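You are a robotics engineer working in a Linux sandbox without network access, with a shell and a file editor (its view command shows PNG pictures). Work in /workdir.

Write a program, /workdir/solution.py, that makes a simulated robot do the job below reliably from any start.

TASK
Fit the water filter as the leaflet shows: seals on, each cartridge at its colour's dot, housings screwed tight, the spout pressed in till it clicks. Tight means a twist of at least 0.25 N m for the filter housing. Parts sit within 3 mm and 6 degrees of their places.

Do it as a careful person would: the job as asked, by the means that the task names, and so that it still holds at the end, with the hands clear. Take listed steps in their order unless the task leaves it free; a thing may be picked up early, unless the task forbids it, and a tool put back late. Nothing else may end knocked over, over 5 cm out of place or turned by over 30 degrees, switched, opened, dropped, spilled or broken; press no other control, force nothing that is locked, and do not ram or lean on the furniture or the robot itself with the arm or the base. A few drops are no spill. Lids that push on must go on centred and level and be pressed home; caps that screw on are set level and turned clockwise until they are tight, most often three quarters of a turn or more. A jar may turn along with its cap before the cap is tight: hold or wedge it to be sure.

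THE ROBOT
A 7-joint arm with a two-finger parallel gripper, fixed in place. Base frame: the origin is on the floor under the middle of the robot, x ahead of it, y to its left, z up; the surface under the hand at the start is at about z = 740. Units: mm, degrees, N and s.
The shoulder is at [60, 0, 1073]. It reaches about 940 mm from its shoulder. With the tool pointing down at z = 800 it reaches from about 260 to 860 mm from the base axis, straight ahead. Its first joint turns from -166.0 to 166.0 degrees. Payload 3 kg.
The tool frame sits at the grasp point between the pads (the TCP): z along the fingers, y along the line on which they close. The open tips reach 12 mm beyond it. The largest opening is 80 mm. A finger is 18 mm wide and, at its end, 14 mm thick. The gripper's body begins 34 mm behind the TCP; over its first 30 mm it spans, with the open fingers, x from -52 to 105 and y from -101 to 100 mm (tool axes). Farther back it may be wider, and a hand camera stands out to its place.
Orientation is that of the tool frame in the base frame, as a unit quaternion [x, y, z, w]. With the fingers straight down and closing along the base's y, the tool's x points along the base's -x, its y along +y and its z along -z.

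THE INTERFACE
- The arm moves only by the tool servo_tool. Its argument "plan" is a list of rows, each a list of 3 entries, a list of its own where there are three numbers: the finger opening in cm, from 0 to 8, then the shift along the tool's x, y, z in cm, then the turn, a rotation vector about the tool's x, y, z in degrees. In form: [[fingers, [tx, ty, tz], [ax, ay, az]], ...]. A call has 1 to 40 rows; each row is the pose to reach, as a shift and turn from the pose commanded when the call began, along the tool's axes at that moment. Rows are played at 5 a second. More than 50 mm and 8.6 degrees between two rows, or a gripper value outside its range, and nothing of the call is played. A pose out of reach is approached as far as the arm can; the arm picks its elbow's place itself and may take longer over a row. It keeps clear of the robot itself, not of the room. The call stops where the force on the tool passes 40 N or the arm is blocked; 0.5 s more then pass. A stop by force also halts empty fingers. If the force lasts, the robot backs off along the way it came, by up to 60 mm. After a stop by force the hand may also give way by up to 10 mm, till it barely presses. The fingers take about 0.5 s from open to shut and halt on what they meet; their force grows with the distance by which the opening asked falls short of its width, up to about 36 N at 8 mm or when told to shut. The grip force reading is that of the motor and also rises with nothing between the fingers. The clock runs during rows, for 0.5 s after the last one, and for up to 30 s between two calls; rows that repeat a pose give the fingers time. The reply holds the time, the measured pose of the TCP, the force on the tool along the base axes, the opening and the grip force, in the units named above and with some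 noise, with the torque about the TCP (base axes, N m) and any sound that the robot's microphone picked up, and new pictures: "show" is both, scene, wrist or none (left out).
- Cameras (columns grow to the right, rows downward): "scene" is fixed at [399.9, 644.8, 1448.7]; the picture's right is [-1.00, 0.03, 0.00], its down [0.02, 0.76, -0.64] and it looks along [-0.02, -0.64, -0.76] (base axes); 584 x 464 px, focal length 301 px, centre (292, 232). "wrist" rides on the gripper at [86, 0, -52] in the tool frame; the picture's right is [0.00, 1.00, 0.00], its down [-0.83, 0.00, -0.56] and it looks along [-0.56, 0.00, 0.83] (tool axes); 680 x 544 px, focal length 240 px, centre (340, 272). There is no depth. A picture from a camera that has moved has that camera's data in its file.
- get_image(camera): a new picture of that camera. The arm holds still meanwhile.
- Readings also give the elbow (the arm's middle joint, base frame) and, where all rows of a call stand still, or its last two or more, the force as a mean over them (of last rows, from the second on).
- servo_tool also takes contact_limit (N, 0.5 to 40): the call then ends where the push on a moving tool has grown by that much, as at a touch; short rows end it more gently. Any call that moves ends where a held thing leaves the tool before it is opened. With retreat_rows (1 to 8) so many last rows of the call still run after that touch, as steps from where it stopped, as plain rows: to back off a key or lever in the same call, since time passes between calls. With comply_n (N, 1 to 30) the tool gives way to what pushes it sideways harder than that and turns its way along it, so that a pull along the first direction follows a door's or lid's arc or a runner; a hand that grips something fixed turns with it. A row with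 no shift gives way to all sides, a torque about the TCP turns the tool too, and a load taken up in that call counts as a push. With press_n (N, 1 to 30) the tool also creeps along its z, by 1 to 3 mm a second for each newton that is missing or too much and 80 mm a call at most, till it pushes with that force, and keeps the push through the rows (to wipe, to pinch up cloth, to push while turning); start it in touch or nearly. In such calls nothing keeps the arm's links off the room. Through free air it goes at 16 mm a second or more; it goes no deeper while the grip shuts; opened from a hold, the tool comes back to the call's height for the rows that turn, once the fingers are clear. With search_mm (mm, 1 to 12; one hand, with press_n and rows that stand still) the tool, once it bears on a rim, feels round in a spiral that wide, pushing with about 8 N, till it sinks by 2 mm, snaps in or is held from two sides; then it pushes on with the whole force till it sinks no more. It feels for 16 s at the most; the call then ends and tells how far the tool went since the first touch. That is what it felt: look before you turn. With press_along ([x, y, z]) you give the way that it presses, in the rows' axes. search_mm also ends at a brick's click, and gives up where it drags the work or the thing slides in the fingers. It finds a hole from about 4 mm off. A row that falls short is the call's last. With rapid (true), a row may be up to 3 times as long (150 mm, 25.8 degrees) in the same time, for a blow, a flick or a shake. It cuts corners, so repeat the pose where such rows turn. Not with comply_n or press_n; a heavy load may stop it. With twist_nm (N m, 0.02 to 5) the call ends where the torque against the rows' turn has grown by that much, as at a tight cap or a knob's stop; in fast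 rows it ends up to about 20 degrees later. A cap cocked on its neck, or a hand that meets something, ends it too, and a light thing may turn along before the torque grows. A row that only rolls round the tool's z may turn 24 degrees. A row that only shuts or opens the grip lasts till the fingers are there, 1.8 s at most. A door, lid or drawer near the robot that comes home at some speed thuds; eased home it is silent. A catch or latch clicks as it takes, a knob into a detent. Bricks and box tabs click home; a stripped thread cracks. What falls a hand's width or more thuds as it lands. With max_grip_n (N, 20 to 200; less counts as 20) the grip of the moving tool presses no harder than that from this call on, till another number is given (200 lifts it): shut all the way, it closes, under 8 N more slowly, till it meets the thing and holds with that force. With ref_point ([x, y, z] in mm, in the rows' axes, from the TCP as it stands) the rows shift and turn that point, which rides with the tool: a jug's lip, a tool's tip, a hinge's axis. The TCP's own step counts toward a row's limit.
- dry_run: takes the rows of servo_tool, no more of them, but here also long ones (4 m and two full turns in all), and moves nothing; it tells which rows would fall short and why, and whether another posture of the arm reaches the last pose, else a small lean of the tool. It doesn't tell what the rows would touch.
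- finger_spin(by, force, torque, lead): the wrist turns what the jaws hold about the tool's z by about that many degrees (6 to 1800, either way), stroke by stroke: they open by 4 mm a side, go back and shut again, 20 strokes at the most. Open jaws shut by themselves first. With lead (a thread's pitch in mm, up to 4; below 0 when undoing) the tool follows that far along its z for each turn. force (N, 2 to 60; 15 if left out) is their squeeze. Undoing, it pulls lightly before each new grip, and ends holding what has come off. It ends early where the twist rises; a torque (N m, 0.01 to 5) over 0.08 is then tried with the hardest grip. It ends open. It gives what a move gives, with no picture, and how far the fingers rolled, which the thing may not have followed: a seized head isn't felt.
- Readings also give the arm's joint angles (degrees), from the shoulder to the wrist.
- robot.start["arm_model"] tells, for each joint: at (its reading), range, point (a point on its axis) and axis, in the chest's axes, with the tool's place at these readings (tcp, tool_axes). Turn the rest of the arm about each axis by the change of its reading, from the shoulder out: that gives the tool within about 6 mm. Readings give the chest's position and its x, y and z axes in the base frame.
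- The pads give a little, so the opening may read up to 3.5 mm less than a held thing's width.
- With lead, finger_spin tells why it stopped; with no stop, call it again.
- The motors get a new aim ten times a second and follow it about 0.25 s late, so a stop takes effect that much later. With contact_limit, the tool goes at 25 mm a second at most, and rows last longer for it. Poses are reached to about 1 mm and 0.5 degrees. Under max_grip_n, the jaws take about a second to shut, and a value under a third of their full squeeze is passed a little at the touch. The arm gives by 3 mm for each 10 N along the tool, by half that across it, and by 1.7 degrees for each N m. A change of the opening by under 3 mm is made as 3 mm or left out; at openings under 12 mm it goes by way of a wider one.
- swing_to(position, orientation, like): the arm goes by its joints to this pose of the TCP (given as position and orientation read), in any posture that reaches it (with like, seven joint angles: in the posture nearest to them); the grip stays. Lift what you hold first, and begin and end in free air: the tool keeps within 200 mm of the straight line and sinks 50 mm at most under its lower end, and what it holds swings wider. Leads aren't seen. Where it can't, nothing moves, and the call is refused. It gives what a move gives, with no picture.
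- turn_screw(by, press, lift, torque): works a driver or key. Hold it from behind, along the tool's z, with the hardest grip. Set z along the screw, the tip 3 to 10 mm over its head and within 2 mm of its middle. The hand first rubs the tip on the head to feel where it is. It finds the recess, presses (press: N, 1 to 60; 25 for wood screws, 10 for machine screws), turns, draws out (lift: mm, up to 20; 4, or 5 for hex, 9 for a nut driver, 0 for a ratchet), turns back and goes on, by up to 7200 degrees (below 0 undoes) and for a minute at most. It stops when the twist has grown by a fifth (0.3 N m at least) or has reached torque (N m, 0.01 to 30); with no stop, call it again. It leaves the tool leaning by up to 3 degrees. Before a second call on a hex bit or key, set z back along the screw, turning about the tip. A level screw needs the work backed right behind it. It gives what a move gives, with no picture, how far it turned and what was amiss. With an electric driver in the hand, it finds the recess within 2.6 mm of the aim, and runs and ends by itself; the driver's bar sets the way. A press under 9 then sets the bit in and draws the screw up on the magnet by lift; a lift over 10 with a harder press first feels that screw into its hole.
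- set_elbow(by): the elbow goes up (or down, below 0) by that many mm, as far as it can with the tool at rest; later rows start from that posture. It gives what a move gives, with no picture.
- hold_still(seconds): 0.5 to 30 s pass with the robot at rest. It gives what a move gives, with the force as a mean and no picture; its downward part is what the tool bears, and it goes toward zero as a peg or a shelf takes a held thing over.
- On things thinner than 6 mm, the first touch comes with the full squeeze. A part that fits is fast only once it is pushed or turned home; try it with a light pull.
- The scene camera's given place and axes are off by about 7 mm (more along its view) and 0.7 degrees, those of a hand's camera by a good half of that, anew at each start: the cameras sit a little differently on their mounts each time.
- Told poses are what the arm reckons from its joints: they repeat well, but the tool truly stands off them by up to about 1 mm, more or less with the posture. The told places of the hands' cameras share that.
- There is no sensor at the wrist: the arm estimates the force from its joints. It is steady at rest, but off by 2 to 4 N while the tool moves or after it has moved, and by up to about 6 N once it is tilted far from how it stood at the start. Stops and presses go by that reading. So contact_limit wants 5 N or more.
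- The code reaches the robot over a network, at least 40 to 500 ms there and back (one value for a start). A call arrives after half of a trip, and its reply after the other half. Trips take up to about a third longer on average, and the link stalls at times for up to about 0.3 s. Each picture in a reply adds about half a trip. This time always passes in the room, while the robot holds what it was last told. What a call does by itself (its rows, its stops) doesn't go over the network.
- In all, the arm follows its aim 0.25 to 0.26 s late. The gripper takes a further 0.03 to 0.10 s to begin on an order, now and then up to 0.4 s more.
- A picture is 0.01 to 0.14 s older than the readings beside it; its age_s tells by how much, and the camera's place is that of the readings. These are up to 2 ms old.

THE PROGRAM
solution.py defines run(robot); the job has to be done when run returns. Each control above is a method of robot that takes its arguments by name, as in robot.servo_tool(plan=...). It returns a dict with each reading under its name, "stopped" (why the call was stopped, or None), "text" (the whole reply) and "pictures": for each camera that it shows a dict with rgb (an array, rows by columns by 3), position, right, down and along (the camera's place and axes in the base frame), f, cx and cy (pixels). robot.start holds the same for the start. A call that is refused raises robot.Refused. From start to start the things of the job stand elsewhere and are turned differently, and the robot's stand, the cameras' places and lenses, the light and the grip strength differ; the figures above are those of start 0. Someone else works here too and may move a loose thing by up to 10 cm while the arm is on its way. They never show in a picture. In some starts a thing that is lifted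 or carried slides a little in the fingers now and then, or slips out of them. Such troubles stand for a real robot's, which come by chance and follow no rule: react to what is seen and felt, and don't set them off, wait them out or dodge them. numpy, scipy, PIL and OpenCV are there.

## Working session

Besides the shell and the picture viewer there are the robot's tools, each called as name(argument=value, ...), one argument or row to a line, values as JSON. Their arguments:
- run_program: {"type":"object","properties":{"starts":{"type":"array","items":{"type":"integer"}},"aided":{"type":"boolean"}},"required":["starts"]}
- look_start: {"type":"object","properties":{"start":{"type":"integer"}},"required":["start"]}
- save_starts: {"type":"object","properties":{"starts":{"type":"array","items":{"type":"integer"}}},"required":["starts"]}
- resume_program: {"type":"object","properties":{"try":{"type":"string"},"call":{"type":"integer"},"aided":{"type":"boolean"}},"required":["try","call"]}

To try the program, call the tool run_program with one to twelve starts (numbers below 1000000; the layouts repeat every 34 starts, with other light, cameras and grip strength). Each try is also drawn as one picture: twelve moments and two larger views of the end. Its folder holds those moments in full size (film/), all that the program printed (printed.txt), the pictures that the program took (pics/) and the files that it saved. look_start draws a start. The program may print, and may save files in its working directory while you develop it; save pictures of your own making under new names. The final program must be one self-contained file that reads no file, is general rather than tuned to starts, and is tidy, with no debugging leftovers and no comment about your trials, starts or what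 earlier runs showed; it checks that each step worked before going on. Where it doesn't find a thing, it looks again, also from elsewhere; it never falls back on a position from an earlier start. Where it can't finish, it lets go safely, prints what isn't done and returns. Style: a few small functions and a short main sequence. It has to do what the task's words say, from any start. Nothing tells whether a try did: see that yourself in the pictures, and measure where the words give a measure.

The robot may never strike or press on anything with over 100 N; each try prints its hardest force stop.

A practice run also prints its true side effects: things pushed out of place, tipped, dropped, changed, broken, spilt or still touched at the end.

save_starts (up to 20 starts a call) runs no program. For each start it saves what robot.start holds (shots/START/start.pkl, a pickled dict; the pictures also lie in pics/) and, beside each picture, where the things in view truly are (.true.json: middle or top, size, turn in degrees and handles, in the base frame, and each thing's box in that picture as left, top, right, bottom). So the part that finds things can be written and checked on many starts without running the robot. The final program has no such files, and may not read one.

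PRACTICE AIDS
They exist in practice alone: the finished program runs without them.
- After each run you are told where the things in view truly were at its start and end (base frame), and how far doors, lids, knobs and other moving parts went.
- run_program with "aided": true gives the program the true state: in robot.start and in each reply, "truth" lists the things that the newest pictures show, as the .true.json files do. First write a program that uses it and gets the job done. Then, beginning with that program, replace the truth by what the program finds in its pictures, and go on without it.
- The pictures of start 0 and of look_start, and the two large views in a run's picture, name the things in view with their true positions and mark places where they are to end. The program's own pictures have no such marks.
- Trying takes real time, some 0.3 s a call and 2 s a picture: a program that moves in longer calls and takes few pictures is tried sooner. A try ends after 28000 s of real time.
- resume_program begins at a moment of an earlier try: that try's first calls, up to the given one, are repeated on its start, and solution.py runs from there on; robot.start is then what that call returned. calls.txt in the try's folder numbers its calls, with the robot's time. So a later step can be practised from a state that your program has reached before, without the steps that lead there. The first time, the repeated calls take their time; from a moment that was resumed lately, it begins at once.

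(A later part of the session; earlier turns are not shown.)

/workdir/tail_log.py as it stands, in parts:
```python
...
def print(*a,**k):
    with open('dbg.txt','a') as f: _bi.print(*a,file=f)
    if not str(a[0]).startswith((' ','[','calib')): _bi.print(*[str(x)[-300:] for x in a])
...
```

run_program(
  starts=[423,424,425,426,427,428,429,430,431,432,433],
)

```text
start 423: the program ran to its end; ended at 1091 s after 450 calls; force stops 1, the hardest at 40 N; side effects: none; picture: runs/045_start423/film.png
truly, at the start (base frame, mm): black seal middle [749.0, 150.0, 754.0], turned -101.0 degrees; white cartridge middle [494.0, 193.0, 775.0], turned 68.0 degrees; black seal middle [734.0, 72.0, 754.0], turned -101.0 degrees; black cartridge middle [608.0, 209.0, 775.0], turned -152.0 degrees; black seal middle [719.0, -7.0, 754.0], turned -101.0 degrees; orange cartridge middle [486.0, 132.0, 775.0], turned 89.0 degrees; filter housing middle [460.0, -337.0, 767.0], turned 7.0 degrees; filter housing middle [702.0, -451.0, 767.0], turned 110.0 degrees; filter housing middle [588.0, -357.0, 767.0], turned -180.0 degrees; spout middle [742.0, -219.0, 818.0], turned 1.0 degrees; seal rest middle [734.0, 72.0, 746.0], turned -101.0 degrees; spout stand middle [741.0, -189.0, 754.0], turned -89.0 degrees; leaflet middle [920.0, -14.0, 873.0], turned -87.0 degrees
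truly, at the end (base frame, mm): white cartridge middle [638.0, 75.0, 821.0], turned 56.0 degrees; black cartridge middle [638.0, -10.0, 821.0], turned -175.0 degrees; orange cartridge middle [639.0, -95.0, 821.0], turned 60.0 degrees; filter housing middle [638.0, -10.0, 825.0], turned 142.0 degrees; filter housing middle [638.0, -95.0, 825.0], turned -80.0 degrees; filter housing middle [638.0, 75.0, 825.0], turned -23.0 degrees; spout middle [610.0, -165.0, 841.0], turned -90.0 degrees; spout stand middle [740.0, -189.0, 754.0], turned -88.0 degrees; seal rest middle [734.0, 72.0, 746.0], turned -101.0 degrees; leaflet middle [920.0, -14.0, 873.0], turned -87.0 degrees
A try failed: the housing is not where it was

start 424: the program ran to its end; ended at 900 s after 360 calls; force stops 0; side effects: none; picture: runs/045_start424/film.png
truly, at the start (base frame, mm): black seal middle [730.0, 261.0, 754.0], turned -94.0 degrees; white cartridge middle [736.0, 451.0, 775.0], turned -121.0 degrees; black seal middle [725.0, 181.0, 754.0], turned -94.0 degrees; black cartridge middle [740.0, 348.0, 775.0], turned -122.0 degrees; black seal middle [719.0, 102.0, 754.0], turned -94.0 degrees; orange cartridge middle [493.0, 193.0, 775.0], turned 145.0 degrees; filter housing middle [473.0, -165.0, 767.0], turned -95.0 degrees; filter housing middle [725.0, -350.0, 767.0], turned -172.0 degrees; filter housing middle [716.0, -248.0, 767.0], turned -180.0 degrees; spout middle [755.0, -123.0, 818.0], turned -3.0 degrees; seal rest middle [725.0, 181.0, 746.0], turned -94.0 degrees
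truly, at the end (base frame, mm): white cartridge middle [638.0, 175.0, 821.0], turned -140.0 degrees; black cartridge middle [638.0, 90.0, 821.0], turned -136.0 degrees; orange cartridge middle [639.0, 5.0, 821.0], turned 127.0 degrees; filter housing middle [638.0, 175.0, 825.0], turned -48.0 degrees; filter housing middle [638.0, 5.0, 825.0], turned -110.0 degrees; filter housing middle [638.0, 90.0, 825.0], turned -113.0 degrees; spout middle [610.0, -65.0, 841.0], turned -90.0 degrees; spout stand middle [756.0, -93.0, 754.0], turned -93.0 degrees; seal rest middle [723.0, 181.0, 746.0], turned -93.0 degrees; leaflet middle [919.0, 15.0, 873.0], turned -91.0 degrees

start 425: the program ran to its end; ended at 1164 s after 522 calls; force stops 0; side effects: none; picture: runs/045_start425/film.png
truly, at the start (base frame, mm): black seal middle [808.0, 278.0, 754.0], turned -89.0 degrees; white cartridge middle [772.0, 405.0, 775.0], turned 21.0 degrees; black seal middle [810.0, 198.0, 754.0], turned -89.0 degrees; black cartridge middle [740.0, 289.0, 775.0], turned 127.0 degrees; black seal middle [811.0, 118.0, 754.0], turned -89.0 degrees; orange cartridge middle [608.0, 427.0, 775.0], turned -134.0 degrees; filter housing middle [620.0, -105.0, 767.0], turned 40.0 degrees; filter housing middle [720.0, -264.0, 767.0], turned 47.0 degrees; filter housing middle [762.0, -132.0, 767.0], turned 0.0 degrees; spout middle [805.0, -37.0, 818.0], turned 2.0 degrees
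truly, at the end (base frame, mm): white cartridge middle [688.0, 225.0, 821.0], turned 27.0 degrees; black cartridge middle [688.0, 140.0, 821.0], turned 119.0 degrees; orange cartridge middle [688.0, 55.0, 821.0], turned -167.0 degrees; filter housing middle [688.0, 55.0, 825.0], turned -51.0 degrees; filter housing middle [688.0, 140.0, 825.0], turned -55.0 degrees; filter housing middle [688.0, 225.0, 825.0], turned -76.0 degrees; spout middle [660.0, -15.0, 841.0], turned -91.0 degrees; spout stand middle [803.0, -7.0, 754.0], turned -88.0 degrees; seal rest middle [809.0, 198.0, 746.0], turned -89.0 degrees; leaflet middle [969.0, 116.0, 873.0], turned -91.0 degrees
A try failed: stopped in row 6: the held thing left the tool; the commanded pose is now the measured one

start 426: the program ran to its end; ended at 1058 s after 458 calls; force stops 1, the hardest at 40 N; side effects: none; picture: runs/045_start426/film.png
truly, at the start (base frame, mm): black seal middle [762.0, 192.0, 754.0], turned -92.0 degrees; white cartridge middle [538.0, 271.0, 775.0], turned -99.0 degrees; black seal middle [759.0, 112.0, 754.0], turned -92.0 degrees; black cartridge middle [692.0, 235.0, 775.0], turned -75.0 degrees; black seal middle [755.0, 32.0, 754.0], turned -92.0 degrees; orange cartridge middle [623.0, 291.0, 775.0], turned 71.0 degrees; filter housing middle [505.0, -134.0, 767.0], turned -164.0 degrees; filter housing middle [629.0, -321.0, 767.0], turned -93.0 degrees; filter housing middle [675.0, -185.0, 767.0], turned -48.0 degrees; spout middle [760.0, -109.0, 818.0], turned 0.0 degrees
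truly, at the end (base frame, mm): white cartridge middle [638.0, 175.0, 821.0], turned -105.0 degrees; black cartridge middle [638.0, 91.0, 821.0], turned -99.0 degrees; orange cartridge middle [638.0, 5.0, 821.0], turned 45.0 degrees; filter housing middle [638.0, 5.0, 825.0], turned -66.0 degrees; filter housing middle [638.0, 90.0, 825.0], turned 1.0 degrees; filter housing middle [638.0, 175.0, 825.0], turned -35.0 degrees; spout middle [610.0, -65.0, 841.0], turned -90.0 degrees; spout stand middle [760.0, -79.0, 754.0], turned -89.0 degrees; seal rest middle [759.0, 106.0, 746.0], turned -92.0 degrees; leaflet middle [914.0, 105.0, 873.0], turned -90.0 degrees
A try failed: the housing is not where it was

start 427: the program ran to its end; ended at 960 s after 404 calls; force stops 2, the hardest at 61 N; side effects: none; picture: runs/045_start427/film.png
truly, at the start (base frame, mm): black seal middle [757.0, 311.0, 754.0], turned -92.0 degrees; white cartridge middle [548.0, 458.0, 775.0], turned 166.0 degrees; black seal middle [755.0, 231.0, 754.0], turned -92.0 degrees; black cartridge middle [631.0, 474.0, 775.0], turned -17.0 degrees; black seal middle [752.0, 151.0, 754.0], turned -92.0 degrees; orange cartridge middle [547.0, 264.0, 775.0], turned 54.0 degrees; filter housing middle [558.0, -80.0, 767.0], turned -139.0 degrees; filter housing middle [723.0, -199.0, 767.0], turned -166.0 degrees; filter housing middle [736.0, -109.0, 790.0], turned -92.0 degrees; spout middle [727.0, -3.0, 818.0], turned -18.0 degrees; spout stand middle [736.0, 26.0, 754.0], turned -108.0 degrees; seal rest middle [755.0, 231.0, 746.0], turned -92.0 degrees; leaflet middle [922.0, 161.0, 873.0], turned -91.0 degrees
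truly, at the end (base frame, mm): white cartridge middle [638.0, 275.0, 821.0], turned 153.0 degrees; black cartridge middle [638.0, 190.0, 821.0], turned -45.0 degrees; orange cartridge middle [638.0, 105.0, 821.0], turned 46.0 degrees; filter housing middle [638.0, 190.0, 825.0], turned -47.0 degrees; filter housing middle [638.0, 105.0, 825.0], turned -41.0 degrees; filter housing middle [638.0, 275.0, 825.0], turned -62.0 degrees; spout middle [610.0, 35.0, 841.0], turned -91.0 degrees; spout stand middle [735.0, 25.0, 754.0], turned -108.0 degrees; seal rest middle [755.0, 232.0, 746.0], turned -92.0 degrees; leaflet middle [922.0, 161.0, 873.0], turned -91.0 degrees
A try failed: stopped in row 1: the force on the tool passed its limit at 40 N (the readings are from after the stop); the commanded pose is now the measured one
A try failed: stopped in row 2: the force on the tool passed its limit at 61 N (the readings are from after the stop); the commanded pose is now the measured one

start 428: the program ran to its end; ended at 1063 s after 396 calls; force stops 1, the hardest at 40 N; side effects: none; picture: runs/045_start428/film.png
truly, at the start (base frame, mm): black seal middle [750.0, 306.0, 754.0], turned -97.0 degrees; white cartridge middle [468.0, 452.0, 775.0], turned 102.0 degrees; black seal middle [740.0, 226.0, 754.0], turned -97.0 degrees; black cartridge middle [560.0, 286.0, 775.0], turned -75.0 degrees; orange cartridge middle [454.0, 259.0, 775.0], turned -87.0 degrees; filter housing middle [517.0, -53.0, 767.0], turned 2.0 degrees; filter housing middle [564.0, -211.0, 767.0], turned 102.0 degrees; filter housing middle [783.0, -92.0, 790.0], turned -127.0 degrees; spout middle [744.0, 9.0, 818.0], turned 9.0 degrees
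truly, at the end (base frame, mm): white cartridge middle [638.0, 275.0, 821.0], turned 78.0 degrees; black cartridge middle [638.0, 190.0, 821.0], turned -40.0 degrees; orange cartridge middle [638.0, 106.0, 821.0], turned -117.0 degrees; filter housing middle [638.0, 275.0, 825.0], turned -46.0 degrees; filter housing middle [638.0, 105.0, 825.0], turned -42.0 degrees; filter housing middle [638.0, 190.0, 825.0], turned -113.0 degrees; spout middle [610.0, 35.0, 841.0], turned -90.0 degrees; spout stand middle [739.0, 39.0, 754.0], turned -80.0 degrees; seal rest middle [739.0, 225.0, 746.0], turned -97.0 degrees; leaflet middle [920.0, 190.0, 873.0], turned -90.0 degrees
A try failed: stopped in row 1: the held thing left the tool; the commanded pose is now the measured one

start 429: the program ran to its end; ended at 791 s after 315 calls; force stops 0; side effects: none; picture: runs/045_start429/film.png
truly, at the start (base frame, mm): black seal middle [746.0, 294.0, 754.0], turned -90.0 degrees; white cartridge middle [542.0, 559.0, 775.0], turned 118.0 degrees; black seal middle [747.0, 214.0, 754.0], turned -90.0 degrees; black cartridge middle [642.0, 462.0, 775.0], turned -47.0 degrees; black seal middle [748.0, 134.0, 754.0], turned -90.0 degrees; orange cartridge middle [457.0, 250.0, 775.0], turned 118.0 degrees; filter housing middle [513.0, -101.0, 767.0], turned -6.0 degrees; filter housing middle [698.0, -181.0, 790.0], turned -79.0 degrees; filter housing middle [672.0, -81.0, 767.0], turned -120.0 degrees; spout middle [767.0, -1.0, 818.0], turned 3.0 degrees
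truly, at the end (base frame, mm): white cartridge middle [638.0, 275.0, 821.0], turned 86.0 degrees; black cartridge middle [638.0, 190.0, 821.0], turned -59.0 degrees; orange cartridge middle [638.0, 105.0, 821.0], turned 101.0 degrees; filter housing middle [638.0, 190.0, 825.0], turned -49.0 degrees; filter housing middle [638.0, 275.0, 825.0], turned -33.0 degrees; filter housing middle [638.0, 105.0, 825.0], turned -73.0 degrees; spout middle [610.0, 35.0, 841.0], turned -90.0 degrees; spout stand middle [765.0, 29.0, 754.0], turned -86.0 degrees; seal rest middle [747.0, 214.0, 746.0], turned -90.0 degrees

start 430: the program ran to its end; ended at 1589 s after 678 calls; force stops 0; side effects: none; picture: runs/045_start430/film.png
truly, at the start (base frame, mm): black seal middle [773.0, 336.0, 754.0], turned -96.0 degrees; white cartridge middle [647.0, 481.0, 775.0], turned 127.0 degrees; black seal middle [765.0, 256.0, 754.0], turned -96.0 degrees; black cartridge middle [564.0, 379.0, 775.0], turned 173.0 degrees; black seal middle [756.0, 177.0, 754.0], turned -96.0 degrees; orange cartridge middle [461.0, 322.0, 775.0], turned 82.0 degrees; filter housing middle [417.0, 56.0, 767.0], turned 116.0 degrees; filter housing middle [597.0, -256.0, 767.0], turned 46.0 degrees; filter housing middle [752.0, -133.0, 767.0], turned -150.0 degrees; spout middle [734.0, 7.0, 818.0], turned 5.0 degrees; spout stand middle [732.0, 37.0, 754.0], turned -85.0 degrees
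truly, at the end (base frame, mm): white cartridge middle [638.0, 275.0, 821.0], turned 114.0 degrees; black cartridge middle [638.0, 190.0, 821.0], turned 151.0 degrees; orange cartridge middle [638.0, 105.0, 821.0], turned 55.0 degrees; filter housing middle [638.0, 105.0, 825.0], turned -107.0 degrees; filter housing middle [638.0, 190.0, 825.0], turned -40.0 degrees; filter housing middle [638.0, 275.0, 825.0], turned -58.0 degrees; spout middle [610.0, 35.0, 841.0], turned -90.0 degrees; spout stand middle [731.0, 37.0, 754.0], turned -85.0 degrees; seal rest middle [764.0, 256.0, 746.0], turned -96.0 degrees
A try failed: the seal slipped out of the fingers
A try failed: stopped in row 11: the held thing left the tool; the commanded pose is now the measured one
A try failed: the housing is not where it was
A try failed: stopped in row 1: the held thing left the tool; the commanded pose is now the measured one

start 431: the program ran to its end; ended at 1131 s after 477 calls; force stops 0; side effects: none; picture: runs/045_start431/film.png
truly, at the start (base frame, mm): black seal middle [772.0, 404.0, 754.0], turned -90.0 degrees; white cartridge middle [567.0, 522.0, 775.0], turned 126.0 degrees; black seal middle [772.0, 324.0, 754.0], turned -90.0 degrees; black cartridge middle [710.0, 550.0, 775.0], turned 161.0 degrees; black seal middle [772.0, 244.0, 754.0], turned -90.0 degrees; orange cartridge middle [427.0, 431.0, 775.0], turned -47.0 degrees; filter housing middle [463.0, 21.0, 767.0], turned -143.0 degrees; filter housing middle [682.0, -143.0, 767.0], turned -16.0 degrees; filter housing middle [692.0, 2.0, 767.0], turned -84.0 degrees; spout middle [758.0, 104.0, 818.0], turned 0.0 degrees
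truly, at the end (base frame, mm): white cartridge middle [638.0, 375.0, 821.0], turned 109.0 degrees; black cartridge middle [638.0, 291.0, 821.0], turned -157.0 degrees; orange cartridge middle [638.0, 206.0, 821.0], turned -82.0 degrees; filter housing middle [638.0, 205.0, 825.0], turned -50.0 degrees; filter housing middle [638.0, 290.0, 825.0], turned -25.0 degrees; filter housing middle [638.0, 375.0, 825.0], turned 157.0 degrees; spout middle [610.0, 135.0, 841.0], turned -90.0 degrees; spout stand middle [758.0, 134.0, 754.0], turned -89.0 degrees; seal rest middle [772.0, 324.0, 746.0], turned -90.0 degrees
A try failed: the housing is not where it was

start 432: the program ran to its end; ended at 961 s after 383 calls; force stops 0; side effects: none; picture: runs/045_start432/film.png
truly, at the start (base frame, mm): black seal middle [709.0, 384.0, 754.0], turned -78.0 degrees; white cartridge middle [486.0, 460.0, 775.0], turned 81.0 degrees; black seal middle [726.0, 306.0, 754.0], turned -78.0 degrees; black cartridge middle [646.0, 477.0, 775.0], turned -94.0 degrees; black seal middle [742.0, 227.0, 754.0], turned -78.0 degrees; orange cartridge middle [564.0, 372.0, 775.0], turned 49.0 degrees; filter housing middle [484.0, -94.0, 767.0], turned 87.0 degrees; filter housing middle [675.0, -247.0, 767.0], turned -99.0 degrees; filter housing middle [675.0, -39.0, 767.0], turned 5.0 degrees; spout middle [767.0, -34.0, 818.0], turned -9.0 degrees
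truly, at the end (base frame, mm): white cartridge middle [639.0, 275.0, 821.0], turned 56.0 degrees; black cartridge middle [638.0, 190.0, 821.0], turned -112.0 degrees; orange cartridge middle [638.0, 105.0, 821.0], turned 18.0 degrees; filter housing middle [638.0, 190.0, 825.0], turned -44.0 degrees; filter housing middle [638.0, 105.0, 825.0], turned -75.0 degrees; filter housing middle [638.0, 275.0, 825.0], turned 11.0 degrees; spout middle [610.0, 35.0, 841.0], turned -91.0 degrees; spout stand middle [771.0, -4.0, 754.0], turned -99.0 degrees; seal rest middle [725.0, 309.0, 746.0], turned -78.0 degrees

start 433: the program ran to its end; ended at 977 s after 403 calls; force stops 0; side effects: none; picture: runs/045_start433/film.png
truly, at the start (base frame, mm): black seal middle [759.0, 465.0, 754.0], turned -91.0 degrees; white cartridge middle [391.0, 495.0, 775.0], turned -100.0 degrees; black seal middle [757.0, 385.0, 754.0], turned -91.0 degrees; black cartridge middle [686.0, 524.0, 775.0], turned 52.0 degrees; black seal middle [755.0, 305.0, 754.0], turned -91.0 degrees; orange cartridge middle [536.0, 540.0, 775.0], turned 96.0 degrees; filter housing middle [498.0, 114.0, 767.0], turned -23.0 degrees; filter housing middle [625.0, 40.0, 767.0], turned 165.0 degrees; filter housing middle [754.0, -18.0, 767.0], turned 80.0 degrees; spout middle [733.0, 131.0, 818.0], turned -24.0 degrees; spout stand middle [746.0, 158.0, 754.0], turned -114.0 degrees
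truly, at the end (base frame, mm): white cartridge middle [638.0, 425.0, 821.0], turned -120.0 degrees; black cartridge middle [638.0, 340.0, 821.0], turned 31.0 degrees; orange cartridge middle [638.0, 255.0, 821.0], turned 65.0 degrees; filter housing middle [638.0, 255.0, 825.0], turned -15.0 degrees; filter housing middle [638.0, 340.0, 825.0], turned -17.0 degrees; filter housing middle [638.0, 425.0, 825.0], turned 7.0 degrees; spout middle [610.0, 185.0, 841.0], turned -90.0 degrees; spout stand middle [745.0, 158.0, 754.0], turned -115.0 degrees; seal rest middle [757.0, 392.0, 746.0], turned -91.0 degrees; leaflet middle [922.0, 236.0, 873.0], turned -89.0 degrees
```

```bash
cd /workdir; awk '{printf "%s:%s:%s ", $1,$2,substr($4,1,2)}' runs/045_start427/calls.txt | fold -w 200 | head -30; ls runs/045_start427/film
```

```text
1:1.0:sw 2:2.0:se 3:5.2:sw 4:6.3:se 5:9.3:sw 6:10.3:se 7:11.8:sw 8:12.8:se 9:15.8:sw 10:16.9:se 11:19.7:sw 12:20.7:se 13:21.9:sw 14:23.0:se 15:25.7:sw 16:27.5:se 17:29.2:sw 18:30.3:se 19:32.2:sw 20:33
.2:se 21:38.3:sw 22:39.4:se 23:41.3:sw 24:42.3:se 25:44.1:sw 26:45.1:se 27:76.9:sw 28:77.7:se 29:78.7:se 30:85.2:sw 31:86.7:se 32:87.7:se 33:89.7:se 34:90.5:se 35:91.3:se 36:92.1:se 37:95.7:se 38:96.5
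:se 39:97.3:se 40:98.2:se 41:100.3:se 42:101.1:se 43:104.9:se 44:105.7:se 45:106.5:se 46:107.4:se 47:111.2:se 48:112.7:se 49:113.7:se 50:115.3:se 51:116.7:se 52:117.7:se 53:119.3:se 54:120.8:se 55:121
.8:se 56:122.8:se 57:127.2:sw 58:128.2:se 59:130.6:sw 60:132.4:se 61:135.0:sw 62:136.8:se 63:141.9:sw 64:142.9:se 65:144.8:sw 66:145.8:se 67:148.2:sw 68:150.0:se 69:155.1:sw 70:155.9:se 71:157.0:se 72
:159.1:sw 73:159.9:se 74:161.7:se 75:163.9:sw 76:165.4:se 77:166.4:se 78:168.5:sw 79:169.3:se 80:170.3:se 81:172.3:sw 82:173.9:se 83:174.9:se 84:176.3:sw 85:177.2:se 86:178.2:se 87:210.7:sw 88:212.3:s
e 89:213.3:se 90:214.9:sw 91:215.7:se 92:216.7:se 93:220.9:sw 94:222.1:se 95:223.1:se 96:226.0:se 97:228.8:sw 98:230.2:se 99:231.2:se 100:233.2:se 101:234.1:se 102:234.9:se 103:235.7:se 104:239.3:se 1
05:240.1:se 106:240.9:se 107:241.8:se 108:243.6:se 109:244.4:se 110:248.8:se 111:249.6:se 112:250.5:se 113:251.3:se 114:255.2:se 115:256.7:se 116:257.5:se 117:259.1:se 118:260.1:se 119:262.1:se 120:26
6.8:sw 121:268.2:se 122:269.1:se 123:269.9:se 124:270.7:se 125:274.4:se 126:276.2:se 127:277.6:se 128:278.6:se 129:283.7:se 130:284.7:se 131:285.7:se 132:286.7:se 133:288.2:se 134:291.1:sw 135:292.1:s
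e 136:293.1:se 137:294.4:se 138:295.7:se 139:297.5:sw 140:299.2:se 141:300.3:se 142:303.4:se 143:305.2:sw 144:306.7:se 145:307.8:se 146:309.7:se 147:310.6:se 148:311.4:se 149:312.2:se 150:315.8:se 151
:317.9:se 152:318.7:se 153:322.4:se 154:326.2:se 155:327.7:se 156:328.5:se 157:330.0:se 158:331.1:se 159:334.9:se 160:337.8:sw 161:339.2:se 162:340.3:se 163:342.3:se 164:343.1:se 165:344.0:se 166:344.
8:se 167:348.3:se 168:349.1:se 169:349.9:se 170:350.8:se 171:353.1:se 172:354.3:se 173:355.1:se 174:360.6:se 175:365.2:se 176:367.8:se 177:368.9:se 178:370.0:se 179:370.8:se 180:371.6:se 181:375.1:se 
182:376.5:se 183:377.5:se 184:387.6:se 185:391.0:sw 186:392.2:se 187:393.3:se 188:395.4:se 189:396.2:se 190:399.7:se 191:400.5:se 192:401.4:se 193:402.2:se 194:404.6:se 195:405.8:se 196:406.6:se 197:4
12.1:se 198:413.3:se 199:414.3:se 200:415.5:se 201:416.3:se 202:419.5:se 203:420.9:se 204:421.9:se 205:424.4:se 206:429.2:sw 207:430.6:se 208:431.6:se 209:433.9:se 210:434.7:se 211:435.6:se 212:439.1:
se 213:441.4:se 214:442.6:se 215:443.4:se 216:450.3:se 217:454.9:se 218:458.4:se 219:459.4:se 220:460.5:se 221:461.4:se 222:462.2:se 223:465.6:se 224:467.0:se 225:468.2:se 226:469.4:se 227:473.5:sw 22
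8:474.5:se 229:475.5:se 230:477.7:se 231:480.0:sw 232:481.2:se 233:483.0:se 234:485.0:se 235:485.8:se 236:486.6:se 237:487.4:se 238:491.1:se 239:491.9:se 240:492.7:se 241:494.9:se 242:495.9:se 243:501
.0:se 244:502.0:se 245:503.1:se 246:503.9:se 247:504.7:se 248:508.1:se 249:509.5:se 250:510.5:se 251:511.5:se 252:512.5:se 253:513.9:sw 254:514.8:se 255:515.8:se 256:518.1:se 257:520.8:sw 258:522.7:se
 259:523.7:se 260:525.8:se 261:526.6:se 262:530.1:se 263:531.0:se 264:531.8:se 265:532.6:se 266:535.0:se 267:535.9:se 268:542.5:se 269:544.1:se 270:545.1:se 271:546.2:se 272:549.9:se 273:551.3:se 274:
552.3:se 275:553.4:se 276:554.3:se 277:555.8:sw 278:556.6:se 279:557.6:se 280:559.5:se 281:561.9:sw 282:563.2:se 283:564.2:se 284:566.1:se 285:567.0:se 286:567.8:se 287:568.6:se 288:572.2:se 289:574.6
:se 290:575.5:se 291:581.0:se 292:582.6:se 293:583.6:se 294:584.7:se 295:585.5:se 296:589.0:se 297:590.5:se 298:591.5:se 299:592.5:se 300:593.5:se 301:595.6:sw 302:596.4:se 303:597.5:se 304:599.8:se 3
05:602.6:sw 306:604.4:se 307:605.4:se 308:607.5:se 309:611.1:se 310:611.9:se 311:612.7:se 312:615.0:se 313:616.2:se 314:617.0:se 315:623.5:se 316:626.7:se 317:627.7:se 318:628.8:se 319:629.6:se 320:63
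0.5:se 321:635.9:se 322:655.0:fi 323:689.9:fi 324:690.9:se 325:691.9:se 326:692.9:se 327:695.6:sw 328:696.5:se 329:697.5:se 330:699.2:se 331:701.2:sw 332:702.2:se 333:703.3:se 334:705.3:se 335:706.1:s
e 336:709.7:se 337:712.2:se 338:713.4:se 339:714.2:se 340:720.8:se 341:724.3:se 342:725.3:se 343:726.4:se 344:727.2:se 345:728.0:se 346:733.4:se 347:760.7:fi 348:794.7:fi 349:795.7:se 350:796.7:se 351
:797.7:se 352:799.0:sw 353:799.9:se 354:801.0:se 355:802.8:se 356:805.2:sw 357:806.2:se 358:807.2:se 359:809.3:se 360:810.2:se 361:811.0:se 362:811.8:se 363:815.4:se 364:817.6:se 365:818.8:se 366:819.
6:se 367:826.6:se 368:831.0:se 369:832.0:se 370:833.3:se 371:834.2:se 372:839.5:se 373:867.0:fi 374:902.7:fi 375:903.7:se 376:904.8:se 377:906.4:se 378:910.5:sw 379:911.4:se 380:912.4:se 381:916.1:sw 
382:917.0:se 383:918.8:se 384:922.4:se 385:923.2:se 386:924.0:se 387:924.9:se 388:926.7:se 389:927.9:se 390:928.7:se 391:934.7:se 392:935.9:se 393:936.8:se 394:940.1:se 395:942.7:se 396:945.4:se 397:9
47.6:se 398:948.8:se 399:953.9:sw 400:954.7:se 401:955.8:se 402:957.6:se 403:959.1:se 404:960.1:se 00_0s.png
01_22s.png
02_85s.png
03_107s.png
04_135s.png
05_222s.png
06_276s.png
07_388s.png
08_483s.png
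09_603s.png
10_903s.png
11_960s.png
```

View /workdir/runs/045_start427/film.png

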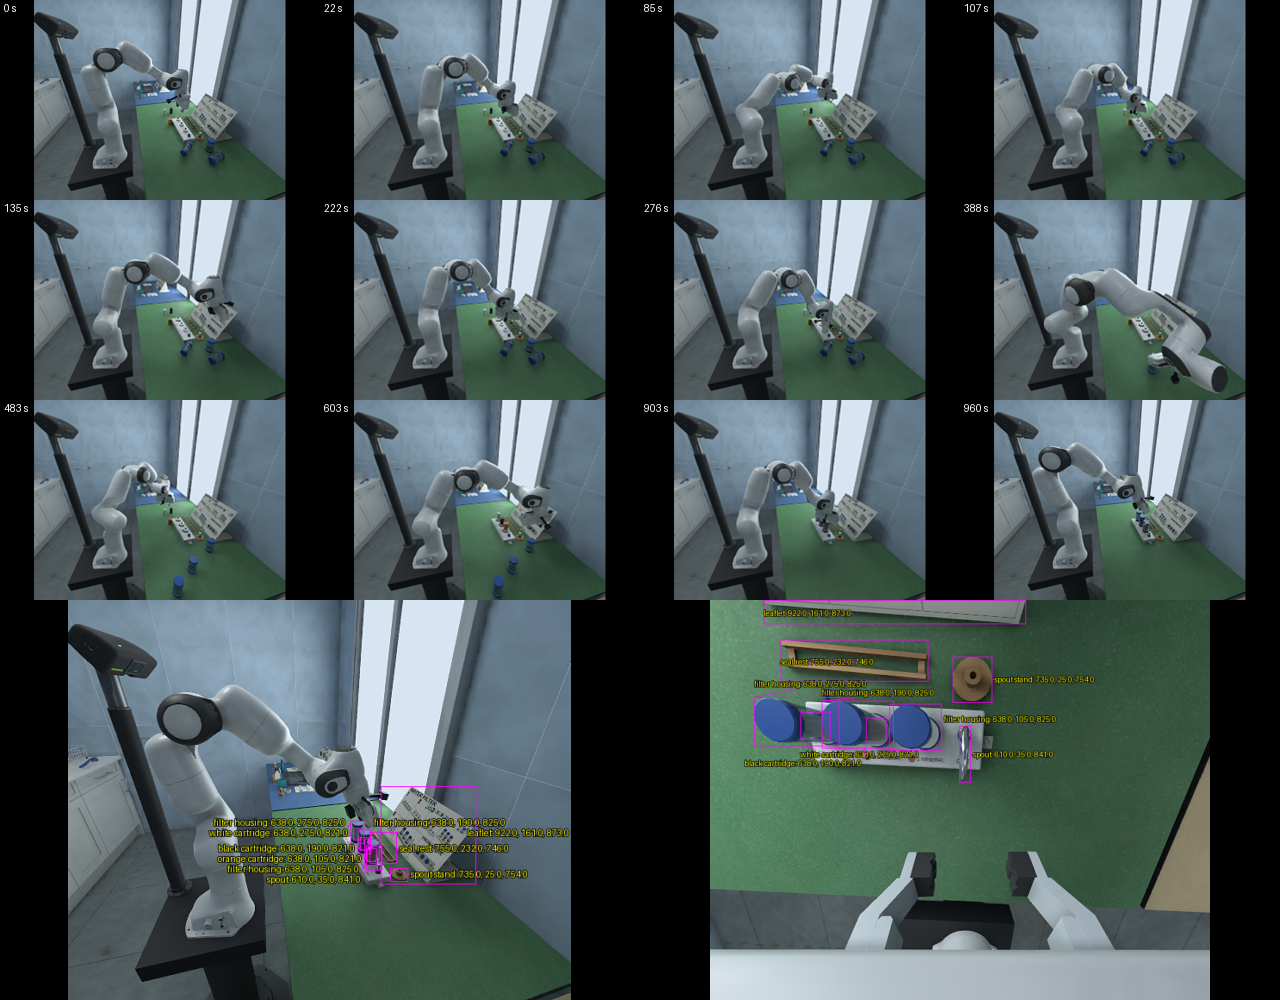

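```bash
cd /workdir; cmp solution.py final_043.py && echo same; cat > solution.py <<'E'
def run(robot):
    s = robot.start
    print({k: s.get(k) for k in ("t", "position", "force", "moment", "width", "grip_force", "stopped")})
    robot.get_image(camera="wrist")
E
ls runs/045_start427/pics | grep png | sed -n 14,24p
```

```text
same
031_wrist.png
034_wrist.png
038_wrist.png
042_wrist.png
075_wrist.png
077_wrist.png
080_wrist.png
082_wrist.png
085_wrist.png
087_wrist.png
091_wrist.png
```

resume_program(
  try="045_start427",
  call=47,
)

```text
start 427: the program ran to its end; ended at 111 s after 1 calls; force stops 0; side effects: wf seal0 is still touched; picture: runs/046_start427/film.png
truly, at the start (base frame, mm): black seal middle [757.0, 311.0, 754.0], turned -92.0 degrees; white cartridge middle [548.0, 458.0, 775.0], turned 166.0 degrees; black seal middle [755.0, 231.0, 754.0], turned -92.0 degrees; black cartridge middle [631.0, 474.0, 775.0], turned -17.0 degrees; black seal middle [752.0, 151.0, 754.0], turned -92.0 degrees; orange cartridge middle [547.0, 264.0, 775.0], turned 54.0 degrees; filter housing middle [558.0, -80.0, 767.0], turned -139.0 degrees; filter housing middle [723.0, -199.0, 767.0], turned -166.0 degrees; filter housing middle [736.0, -109.0, 790.0], turned -92.0 degrees; spout middle [727.0, -3.0, 818.0], turned -18.0 degrees; spout stand middle [736.0, 26.0, 754.0], turned -108.0 degrees; seal rest middle [755.0, 231.0, 746.0], turned -92.0 degrees; leaflet middle [922.0, 161.0, 873.0], turned -91.0 degrees
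truly, at the end (base frame, mm): black seal middle [638.0, 276.0, 788.0], turned -90.0 degrees; white cartridge middle [548.0, 458.0, 775.0], turned 166.0 degrees; black seal middle [755.0, 231.0, 754.0], turned -92.0 degrees; black cartridge middle [631.0, 474.0, 775.0], turned -17.0 degrees; black seal middle [752.0, 151.0, 754.0], turned -92.0 degrees; orange cartridge middle [547.0, 264.0, 775.0], turned 54.0 degrees; filter housing middle [558.0, -80.0, 767.0], turned -139.0 degrees; filter housing middle [723.0, -199.0, 767.0], turned -166.0 degrees; filter housing middle [736.0, -109.0, 790.0], turned -92.0 degrees; spout middle [727.0, -3.0, 818.0], turned -18.0 degrees; seal rest middle [755.0, 231.0, 746.0], turned -92.0 degrees; spout stand middle [736.0, 26.0, 754.0], turned -108.0 degrees; leaflet middle [922.0, 161.0, 873.0], turned -91.0 degrees
{'t': 111.2, 'position': [618.2, 288.8, 798.5], 'force': [-3.5, -2.0, 5.9], 'moment': [0.04, 0.04, 0.09], 'width': 5.5, 'grip_force': 17.4, 'stopped': None}
```

resume_program(
  try="045_start427",
  call=48,
)

```text
start 427: the program ran to its end; ended at 113 s after 1 calls; force stops 0; side effects: wf seal0 is still touched; picture: runs/047_start427/film.png
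truly, at the start (base frame, mm): black seal middle [757.0, 311.0, 754.0], turned -92.0 degrees; white cartridge middle [548.0, 458.0, 775.0], turned 166.0 degrees; black seal middle [755.0, 231.0, 754.0], turned -92.0 degrees; black cartridge middle [631.0, 474.0, 775.0], turned -17.0 degrees; black seal middle [752.0, 151.0, 754.0], turned -92.0 degrees; orange cartridge middle [547.0, 264.0, 775.0], turned 54.0 degrees; filter housing middle [558.0, -80.0, 767.0], turned -139.0 degrees; filter housing middle [723.0, -199.0, 767.0], turned -166.0 degrees; filter housing middle [736.0, -109.0, 790.0], turned -92.0 degrees; spout middle [727.0, -3.0, 818.0], turned -18.0 degrees; spout stand middle [736.0, 26.0, 754.0], turned -108.0 degrees; seal rest middle [755.0, 231.0, 746.0], turned -92.0 degrees; leaflet middle [922.0, 161.0, 873.0], turned -91.0 degrees
truly, at the end (base frame, mm): black seal middle [637.0, 276.0, 786.0], turned -90.0 degrees; white cartridge middle [548.0, 458.0, 775.0], turned 166.0 degrees; black seal middle [755.0, 231.0, 754.0], turned -92.0 degrees; black seal middle [752.0, 151.0, 754.0], turned -92.0 degrees; orange cartridge middle [547.0, 264.0, 775.0], turned 54.0 degrees; filter housing middle [558.0, -80.0, 767.0], turned -139.0 degrees; filter housing middle [723.0, -199.0, 767.0], turned -166.0 degrees; filter housing middle [736.0, -109.0, 790.0], turned -92.0 degrees; spout middle [727.0, -3.0, 818.0], turned -18.0 degrees; seal rest middle [755.0, 231.0, 746.0], turned -92.0 degrees; spout stand middle [736.0, 26.0, 754.0], turned -108.0 degrees; leaflet middle [922.0, 161.0, 873.0], turned -91.0 degrees
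{'t': 112.7, 'position': [615.5, 290.7, 798.4], 'force': [-3.5, -1.1, 6.4], 'moment': [0.01, -0.01, -0.03], 'width': 12.1, 'grip_force': 0.0, 'stopped': None}
```

resume_program(
  try="045_start427",
  call=49,
)

```text
start 427: the program ran to its end; ended at 114 s after 1 calls; force stops 1, the hardest at 40 N; side effects: wf seal0 is still touched; wf seal0 does not stay where it was left; picture: runs/048_start427/film.png
truly, at the start (base frame, mm): black seal middle [757.0, 311.0, 754.0], turned -92.0 degrees; white cartridge middle [548.0, 458.0, 775.0], turned 166.0 degrees; black seal middle [755.0, 231.0, 754.0], turned -92.0 degrees; black cartridge middle [631.0, 474.0, 775.0], turned -17.0 degrees; black seal middle [752.0, 151.0, 754.0], turned -92.0 degrees; orange cartridge middle [547.0, 264.0, 775.0], turned 54.0 degrees; filter housing middle [558.0, -80.0, 767.0], turned -139.0 degrees; filter housing middle [723.0, -199.0, 767.0], turned -166.0 degrees; filter housing middle [736.0, -109.0, 790.0], turned -92.0 degrees; spout middle [727.0, -3.0, 818.0], turned -18.0 degrees; spout stand middle [736.0, 26.0, 754.0], turned -108.0 degrees; seal rest middle [755.0, 231.0, 746.0], turned -92.0 degrees; leaflet middle [922.0, 161.0, 873.0], turned -91.0 degrees
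truly, at the end (base frame, mm): black seal middle [638.0, 275.0, 790.0], turned -90.0 degrees; white cartridge middle [548.0, 458.0, 775.0], turned 166.0 degrees; black seal middle [755.0, 231.0, 754.0], turned -92.0 degrees; black cartridge middle [631.0, 474.0, 775.0], turned -17.0 degrees; black seal middle [752.0, 151.0, 754.0], turned -92.0 degrees; orange cartridge middle [547.0, 264.0, 775.0], turned 54.0 degrees; filter housing middle [558.0, -80.0, 767.0], turned -139.0 degrees; filter housing middle [723.0, -199.0, 767.0], turned -166.0 degrees; filter housing middle [736.0, -109.0, 790.0], turned -92.0 degrees; spout middle [727.0, -3.0, 818.0], turned -18.0 degrees; seal rest middle [755.0, 231.0, 746.0], turned -92.0 degrees; spout stand middle [736.0, 26.0, 754.0], turned -108.0 degrees; leaflet middle [922.0, 161.0, 873.0], turned -91.0 degrees
{'t': 113.7, 'position': [616.1, 289.6, 806.2], 'force': [0.1, -0.1, -1.7], 'moment': [0.02, 0.04, 0.02], 'width': 12.6, 'grip_force': 0.5, 'stopped': 'stopped in row 1: the force on the tool passed its limit at 40 N (the readings are from after the stop); the commanded pose is now the measured one'}
```

resume_program(
  try="045_start427",
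  call=51,
)

```text
start 427: the program ran to its end; ended at 117 s after 1 calls; force stops 1, the hardest at 40 N; side effects: wf seal0 is still touched; picture: runs/049_start427/film.png
truly, at the start (base frame, mm): black seal middle [757.0, 311.0, 754.0], turned -92.0 degrees; white cartridge middle [548.0, 458.0, 775.0], turned 166.0 degrees; black seal middle [755.0, 231.0, 754.0], turned -92.0 degrees; black cartridge middle [631.0, 474.0, 775.0], turned -17.0 degrees; black seal middle [752.0, 151.0, 754.0], turned -92.0 degrees; orange cartridge middle [547.0, 264.0, 775.0], turned 54.0 degrees; filter housing middle [558.0, -80.0, 767.0], turned -139.0 degrees; filter housing middle [723.0, -199.0, 767.0], turned -166.0 degrees; filter housing middle [736.0, -109.0, 790.0], turned -92.0 degrees; spout middle [727.0, -3.0, 818.0], turned -18.0 degrees; spout stand middle [736.0, 26.0, 754.0], turned -108.0 degrees; seal rest middle [755.0, 231.0, 746.0], turned -92.0 degrees; leaflet middle [922.0, 161.0, 873.0], turned -91.0 degrees
truly, at the end (base frame, mm): black seal middle [638.0, 275.0, 791.0], turned -90.0 degrees; white cartridge middle [548.0, 458.0, 775.0], turned 166.0 degrees; black seal middle [755.0, 231.0, 754.0], turned -92.0 degrees; black cartridge middle [631.0, 474.0, 775.0], turned -17.0 degrees; black seal middle [752.0, 151.0, 754.0], turned -92.0 degrees; orange cartridge middle [547.0, 264.0, 775.0], turned 54.0 degrees; filter housing middle [558.0, -80.0, 767.0], turned -139.0 degrees; filter housing middle [723.0, -199.0, 767.0], turned -166.0 degrees; filter housing middle [736.0, -109.0, 790.0], turned -92.0 degrees; spout middle [727.0, -3.0, 818.0], turned -18.0 degrees; seal rest middle [755.0, 231.0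, 746.0], turned -92.0 degrees; spout stand middle [736.0, 26.0, 754.0], turned -108.0 degrees; leaflet middle [922.0, 161.0, 873.0], turned -91.0 degrees
{'t': 116.7, 'position': [610.3, 293.6, 806.5], 'force': [-14.7, 2.9, 3.2], 'moment': [0.13, 0.07, -0.16], 'width': 26.7, 'grip_force': 0.0, 'stopped': None}
```

resume_program(
  try="045_start427",
  call=52,
)

```text
start 427: the program ran to its end; ended at 118 s after 1 calls; force stops 2, the hardest at 61 N; side effects: none; picture: runs/050_start427/film.png
truly, at the start (base frame, mm): black seal middle [757.0, 311.0, 754.0], turned -92.0 degrees; white cartridge middle [548.0, 458.0, 775.0], turned 166.0 degrees; black seal middle [755.0, 231.0, 754.0], turned -92.0 degrees; black cartridge middle [631.0, 474.0, 775.0], turned -17.0 degrees; black seal middle [752.0, 151.0, 754.0], turned -92.0 degrees; orange cartridge middle [547.0, 264.0, 775.0], turned 54.0 degrees; filter housing middle [558.0, -80.0, 767.0], turned -139.0 degrees; filter housing middle [723.0, -199.0, 767.0], turned -166.0 degrees; filter housing middle [736.0, -109.0, 790.0], turned -92.0 degrees; spout middle [727.0, -3.0, 818.0], turned -18.0 degrees; spout stand middle [736.0, 26.0, 754.0], turned -108.0 degrees; seal rest middle [755.0, 231.0, 746.0], turned -92.0 degrees; leaflet middle [922.0, 161.0, 873.0], turned -91.0 degrees
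truly, at the end (base frame, mm): black seal middle [638.0, 275.0, 774.0], turned -90.0 degrees; white cartridge middle [548.0, 458.0, 775.0], turned 166.0 degrees; black seal middle [755.0, 231.0, 754.0], turned -92.0 degrees; black cartridge middle [631.0, 474.0, 775.0], turned -17.0 degrees; black seal middle [752.0, 151.0, 754.0], turned -92.0 degrees; orange cartridge middle [547.0, 264.0, 775.0], turned 54.0 degrees; filter housing middle [558.0, -80.0, 767.0], turned -139.0 degrees; filter housing middle [723.0, -199.0, 767.0], turned -166.0 degrees; filter housing middle [736.0, -109.0, 790.0], turned -92.0 degrees; spout middle [727.0, -3.0, 818.0], turned -18.0 degrees; seal rest middle [755.0, 231.0, 746.0], turned -92.0 degrees; spout stand middle [736.0, 26.0, 754.0], turned -108.0 degrees; leaflet middle [922.0, 161.0, 873.0], turned -91.0 degrees
{'t': 117.7, 'position': [609.0, 293.6, 808.4], 'force': [2.1, 0.7, -2.4], 'moment': [0.17, -0.05, 0.03], 'width': 29.0, 'grip_force': 0.7, 'stopped': 'stopped in row 2: the force on the tool passed its limit at 61 N (the readings are from after the stop); the commanded pose is now the measured one'}
```

```bash
cd /workdir && cp final_043.py solution.py && wc -l solution.py && python -c "import ast;ast.parse(open('solution.py').read());print('ok')" && ls && cat final.sh build.sh
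```

```text
1412 solution.py
ok
__pycache__
b319.pkl
b36.pkl
ba.py
build.sh
cs.py
cs2.py
dev.py
e1.py
e2.py
e3.py
e4.py
e5.py
ev.py
ev2.py
far.pkl
final.sh
final_043.py
geo1.py
geo2.py
geo3.py
held.pkl
hung.pkl
inst.py
last.py
lay.pkl
lay.py
lib0.py
m.png
mc.py
mc0.txt
mcs.py
mcs0.txt
mkheld.py
mklay.py
mont.py
moved.py
o.png
pics
plan.py
plan12.txt
plan13.txt
plan14.txt
plan2.out
plan2.py
plan_out.txt
r46.npy
rb.py
recal.py
rl.py
runs
s404.pkl
shots
solution.py
src
src_backup_040
src_dev_backup_1
st.py
start0
sub.py
t1.py
t10.py
t100.py
t101.py
t102.py
t103.py
t104.py
t105.py
t106.py
t11.py
t12.py
t13.py
t14.py
t2.py
t20.py
t21.py
t22.py
t23.py
t24.py
t25.py
t26.py
t27.py
t28.py
t3.py
t30.py
t31.py
t32.py
t33.py
t34.py
t35.py
t36.py
t37.py
t38.py
t39.py
t4.py
t40.py
t41.py
t42.py
t43.py
t44.py
t45.py
t46.py
t47.py
t48.py
t49.py
t5.py
t50.py
t51.py
t52.py
t53.py
t54.py
t55.py
t56.py
t57.py
t58.py
t59.py
t6.py
t60.py
t61.py
t62.py
t63.py
t64.py
t65.py
t66.py
t67.py
t68.py
t7.py
t70.py
t71.py
t8.py
t80.py
t81.py
t82.py
t83.py
t84.py
t85.py
t86.py
t87.py
t88.py
t89.py
t9.py
t90.py
t91.py
t92.py
t93.py
t94.py
t95.py
t96.py
t97.py
tail_log.py
v
x_cfg.py
x_drop.py
x_few.py
x_hang.py
x_head.npy
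x_stick.py
x_survey.py
x_survey2.py
x_topple.py
#!/bin/bash
# the tidy program, without the lines for development
cd /workdir; cat src/[a-g]_*.py | grep -v '# DEV' | python -c "
import sys,re
s=sys.stdin.read().rstrip()+'\n'
sys.stdout.write(re.sub(r'\n{4,}','\n\n\n',s))" > solution.py; python -m py_compile solution.py
#!/bin/bash
# build.sh [experiment files]
cd /workdir; cat src/*.py "$@" tail_log.py > solution.py; python -m py_compile solution.py
```

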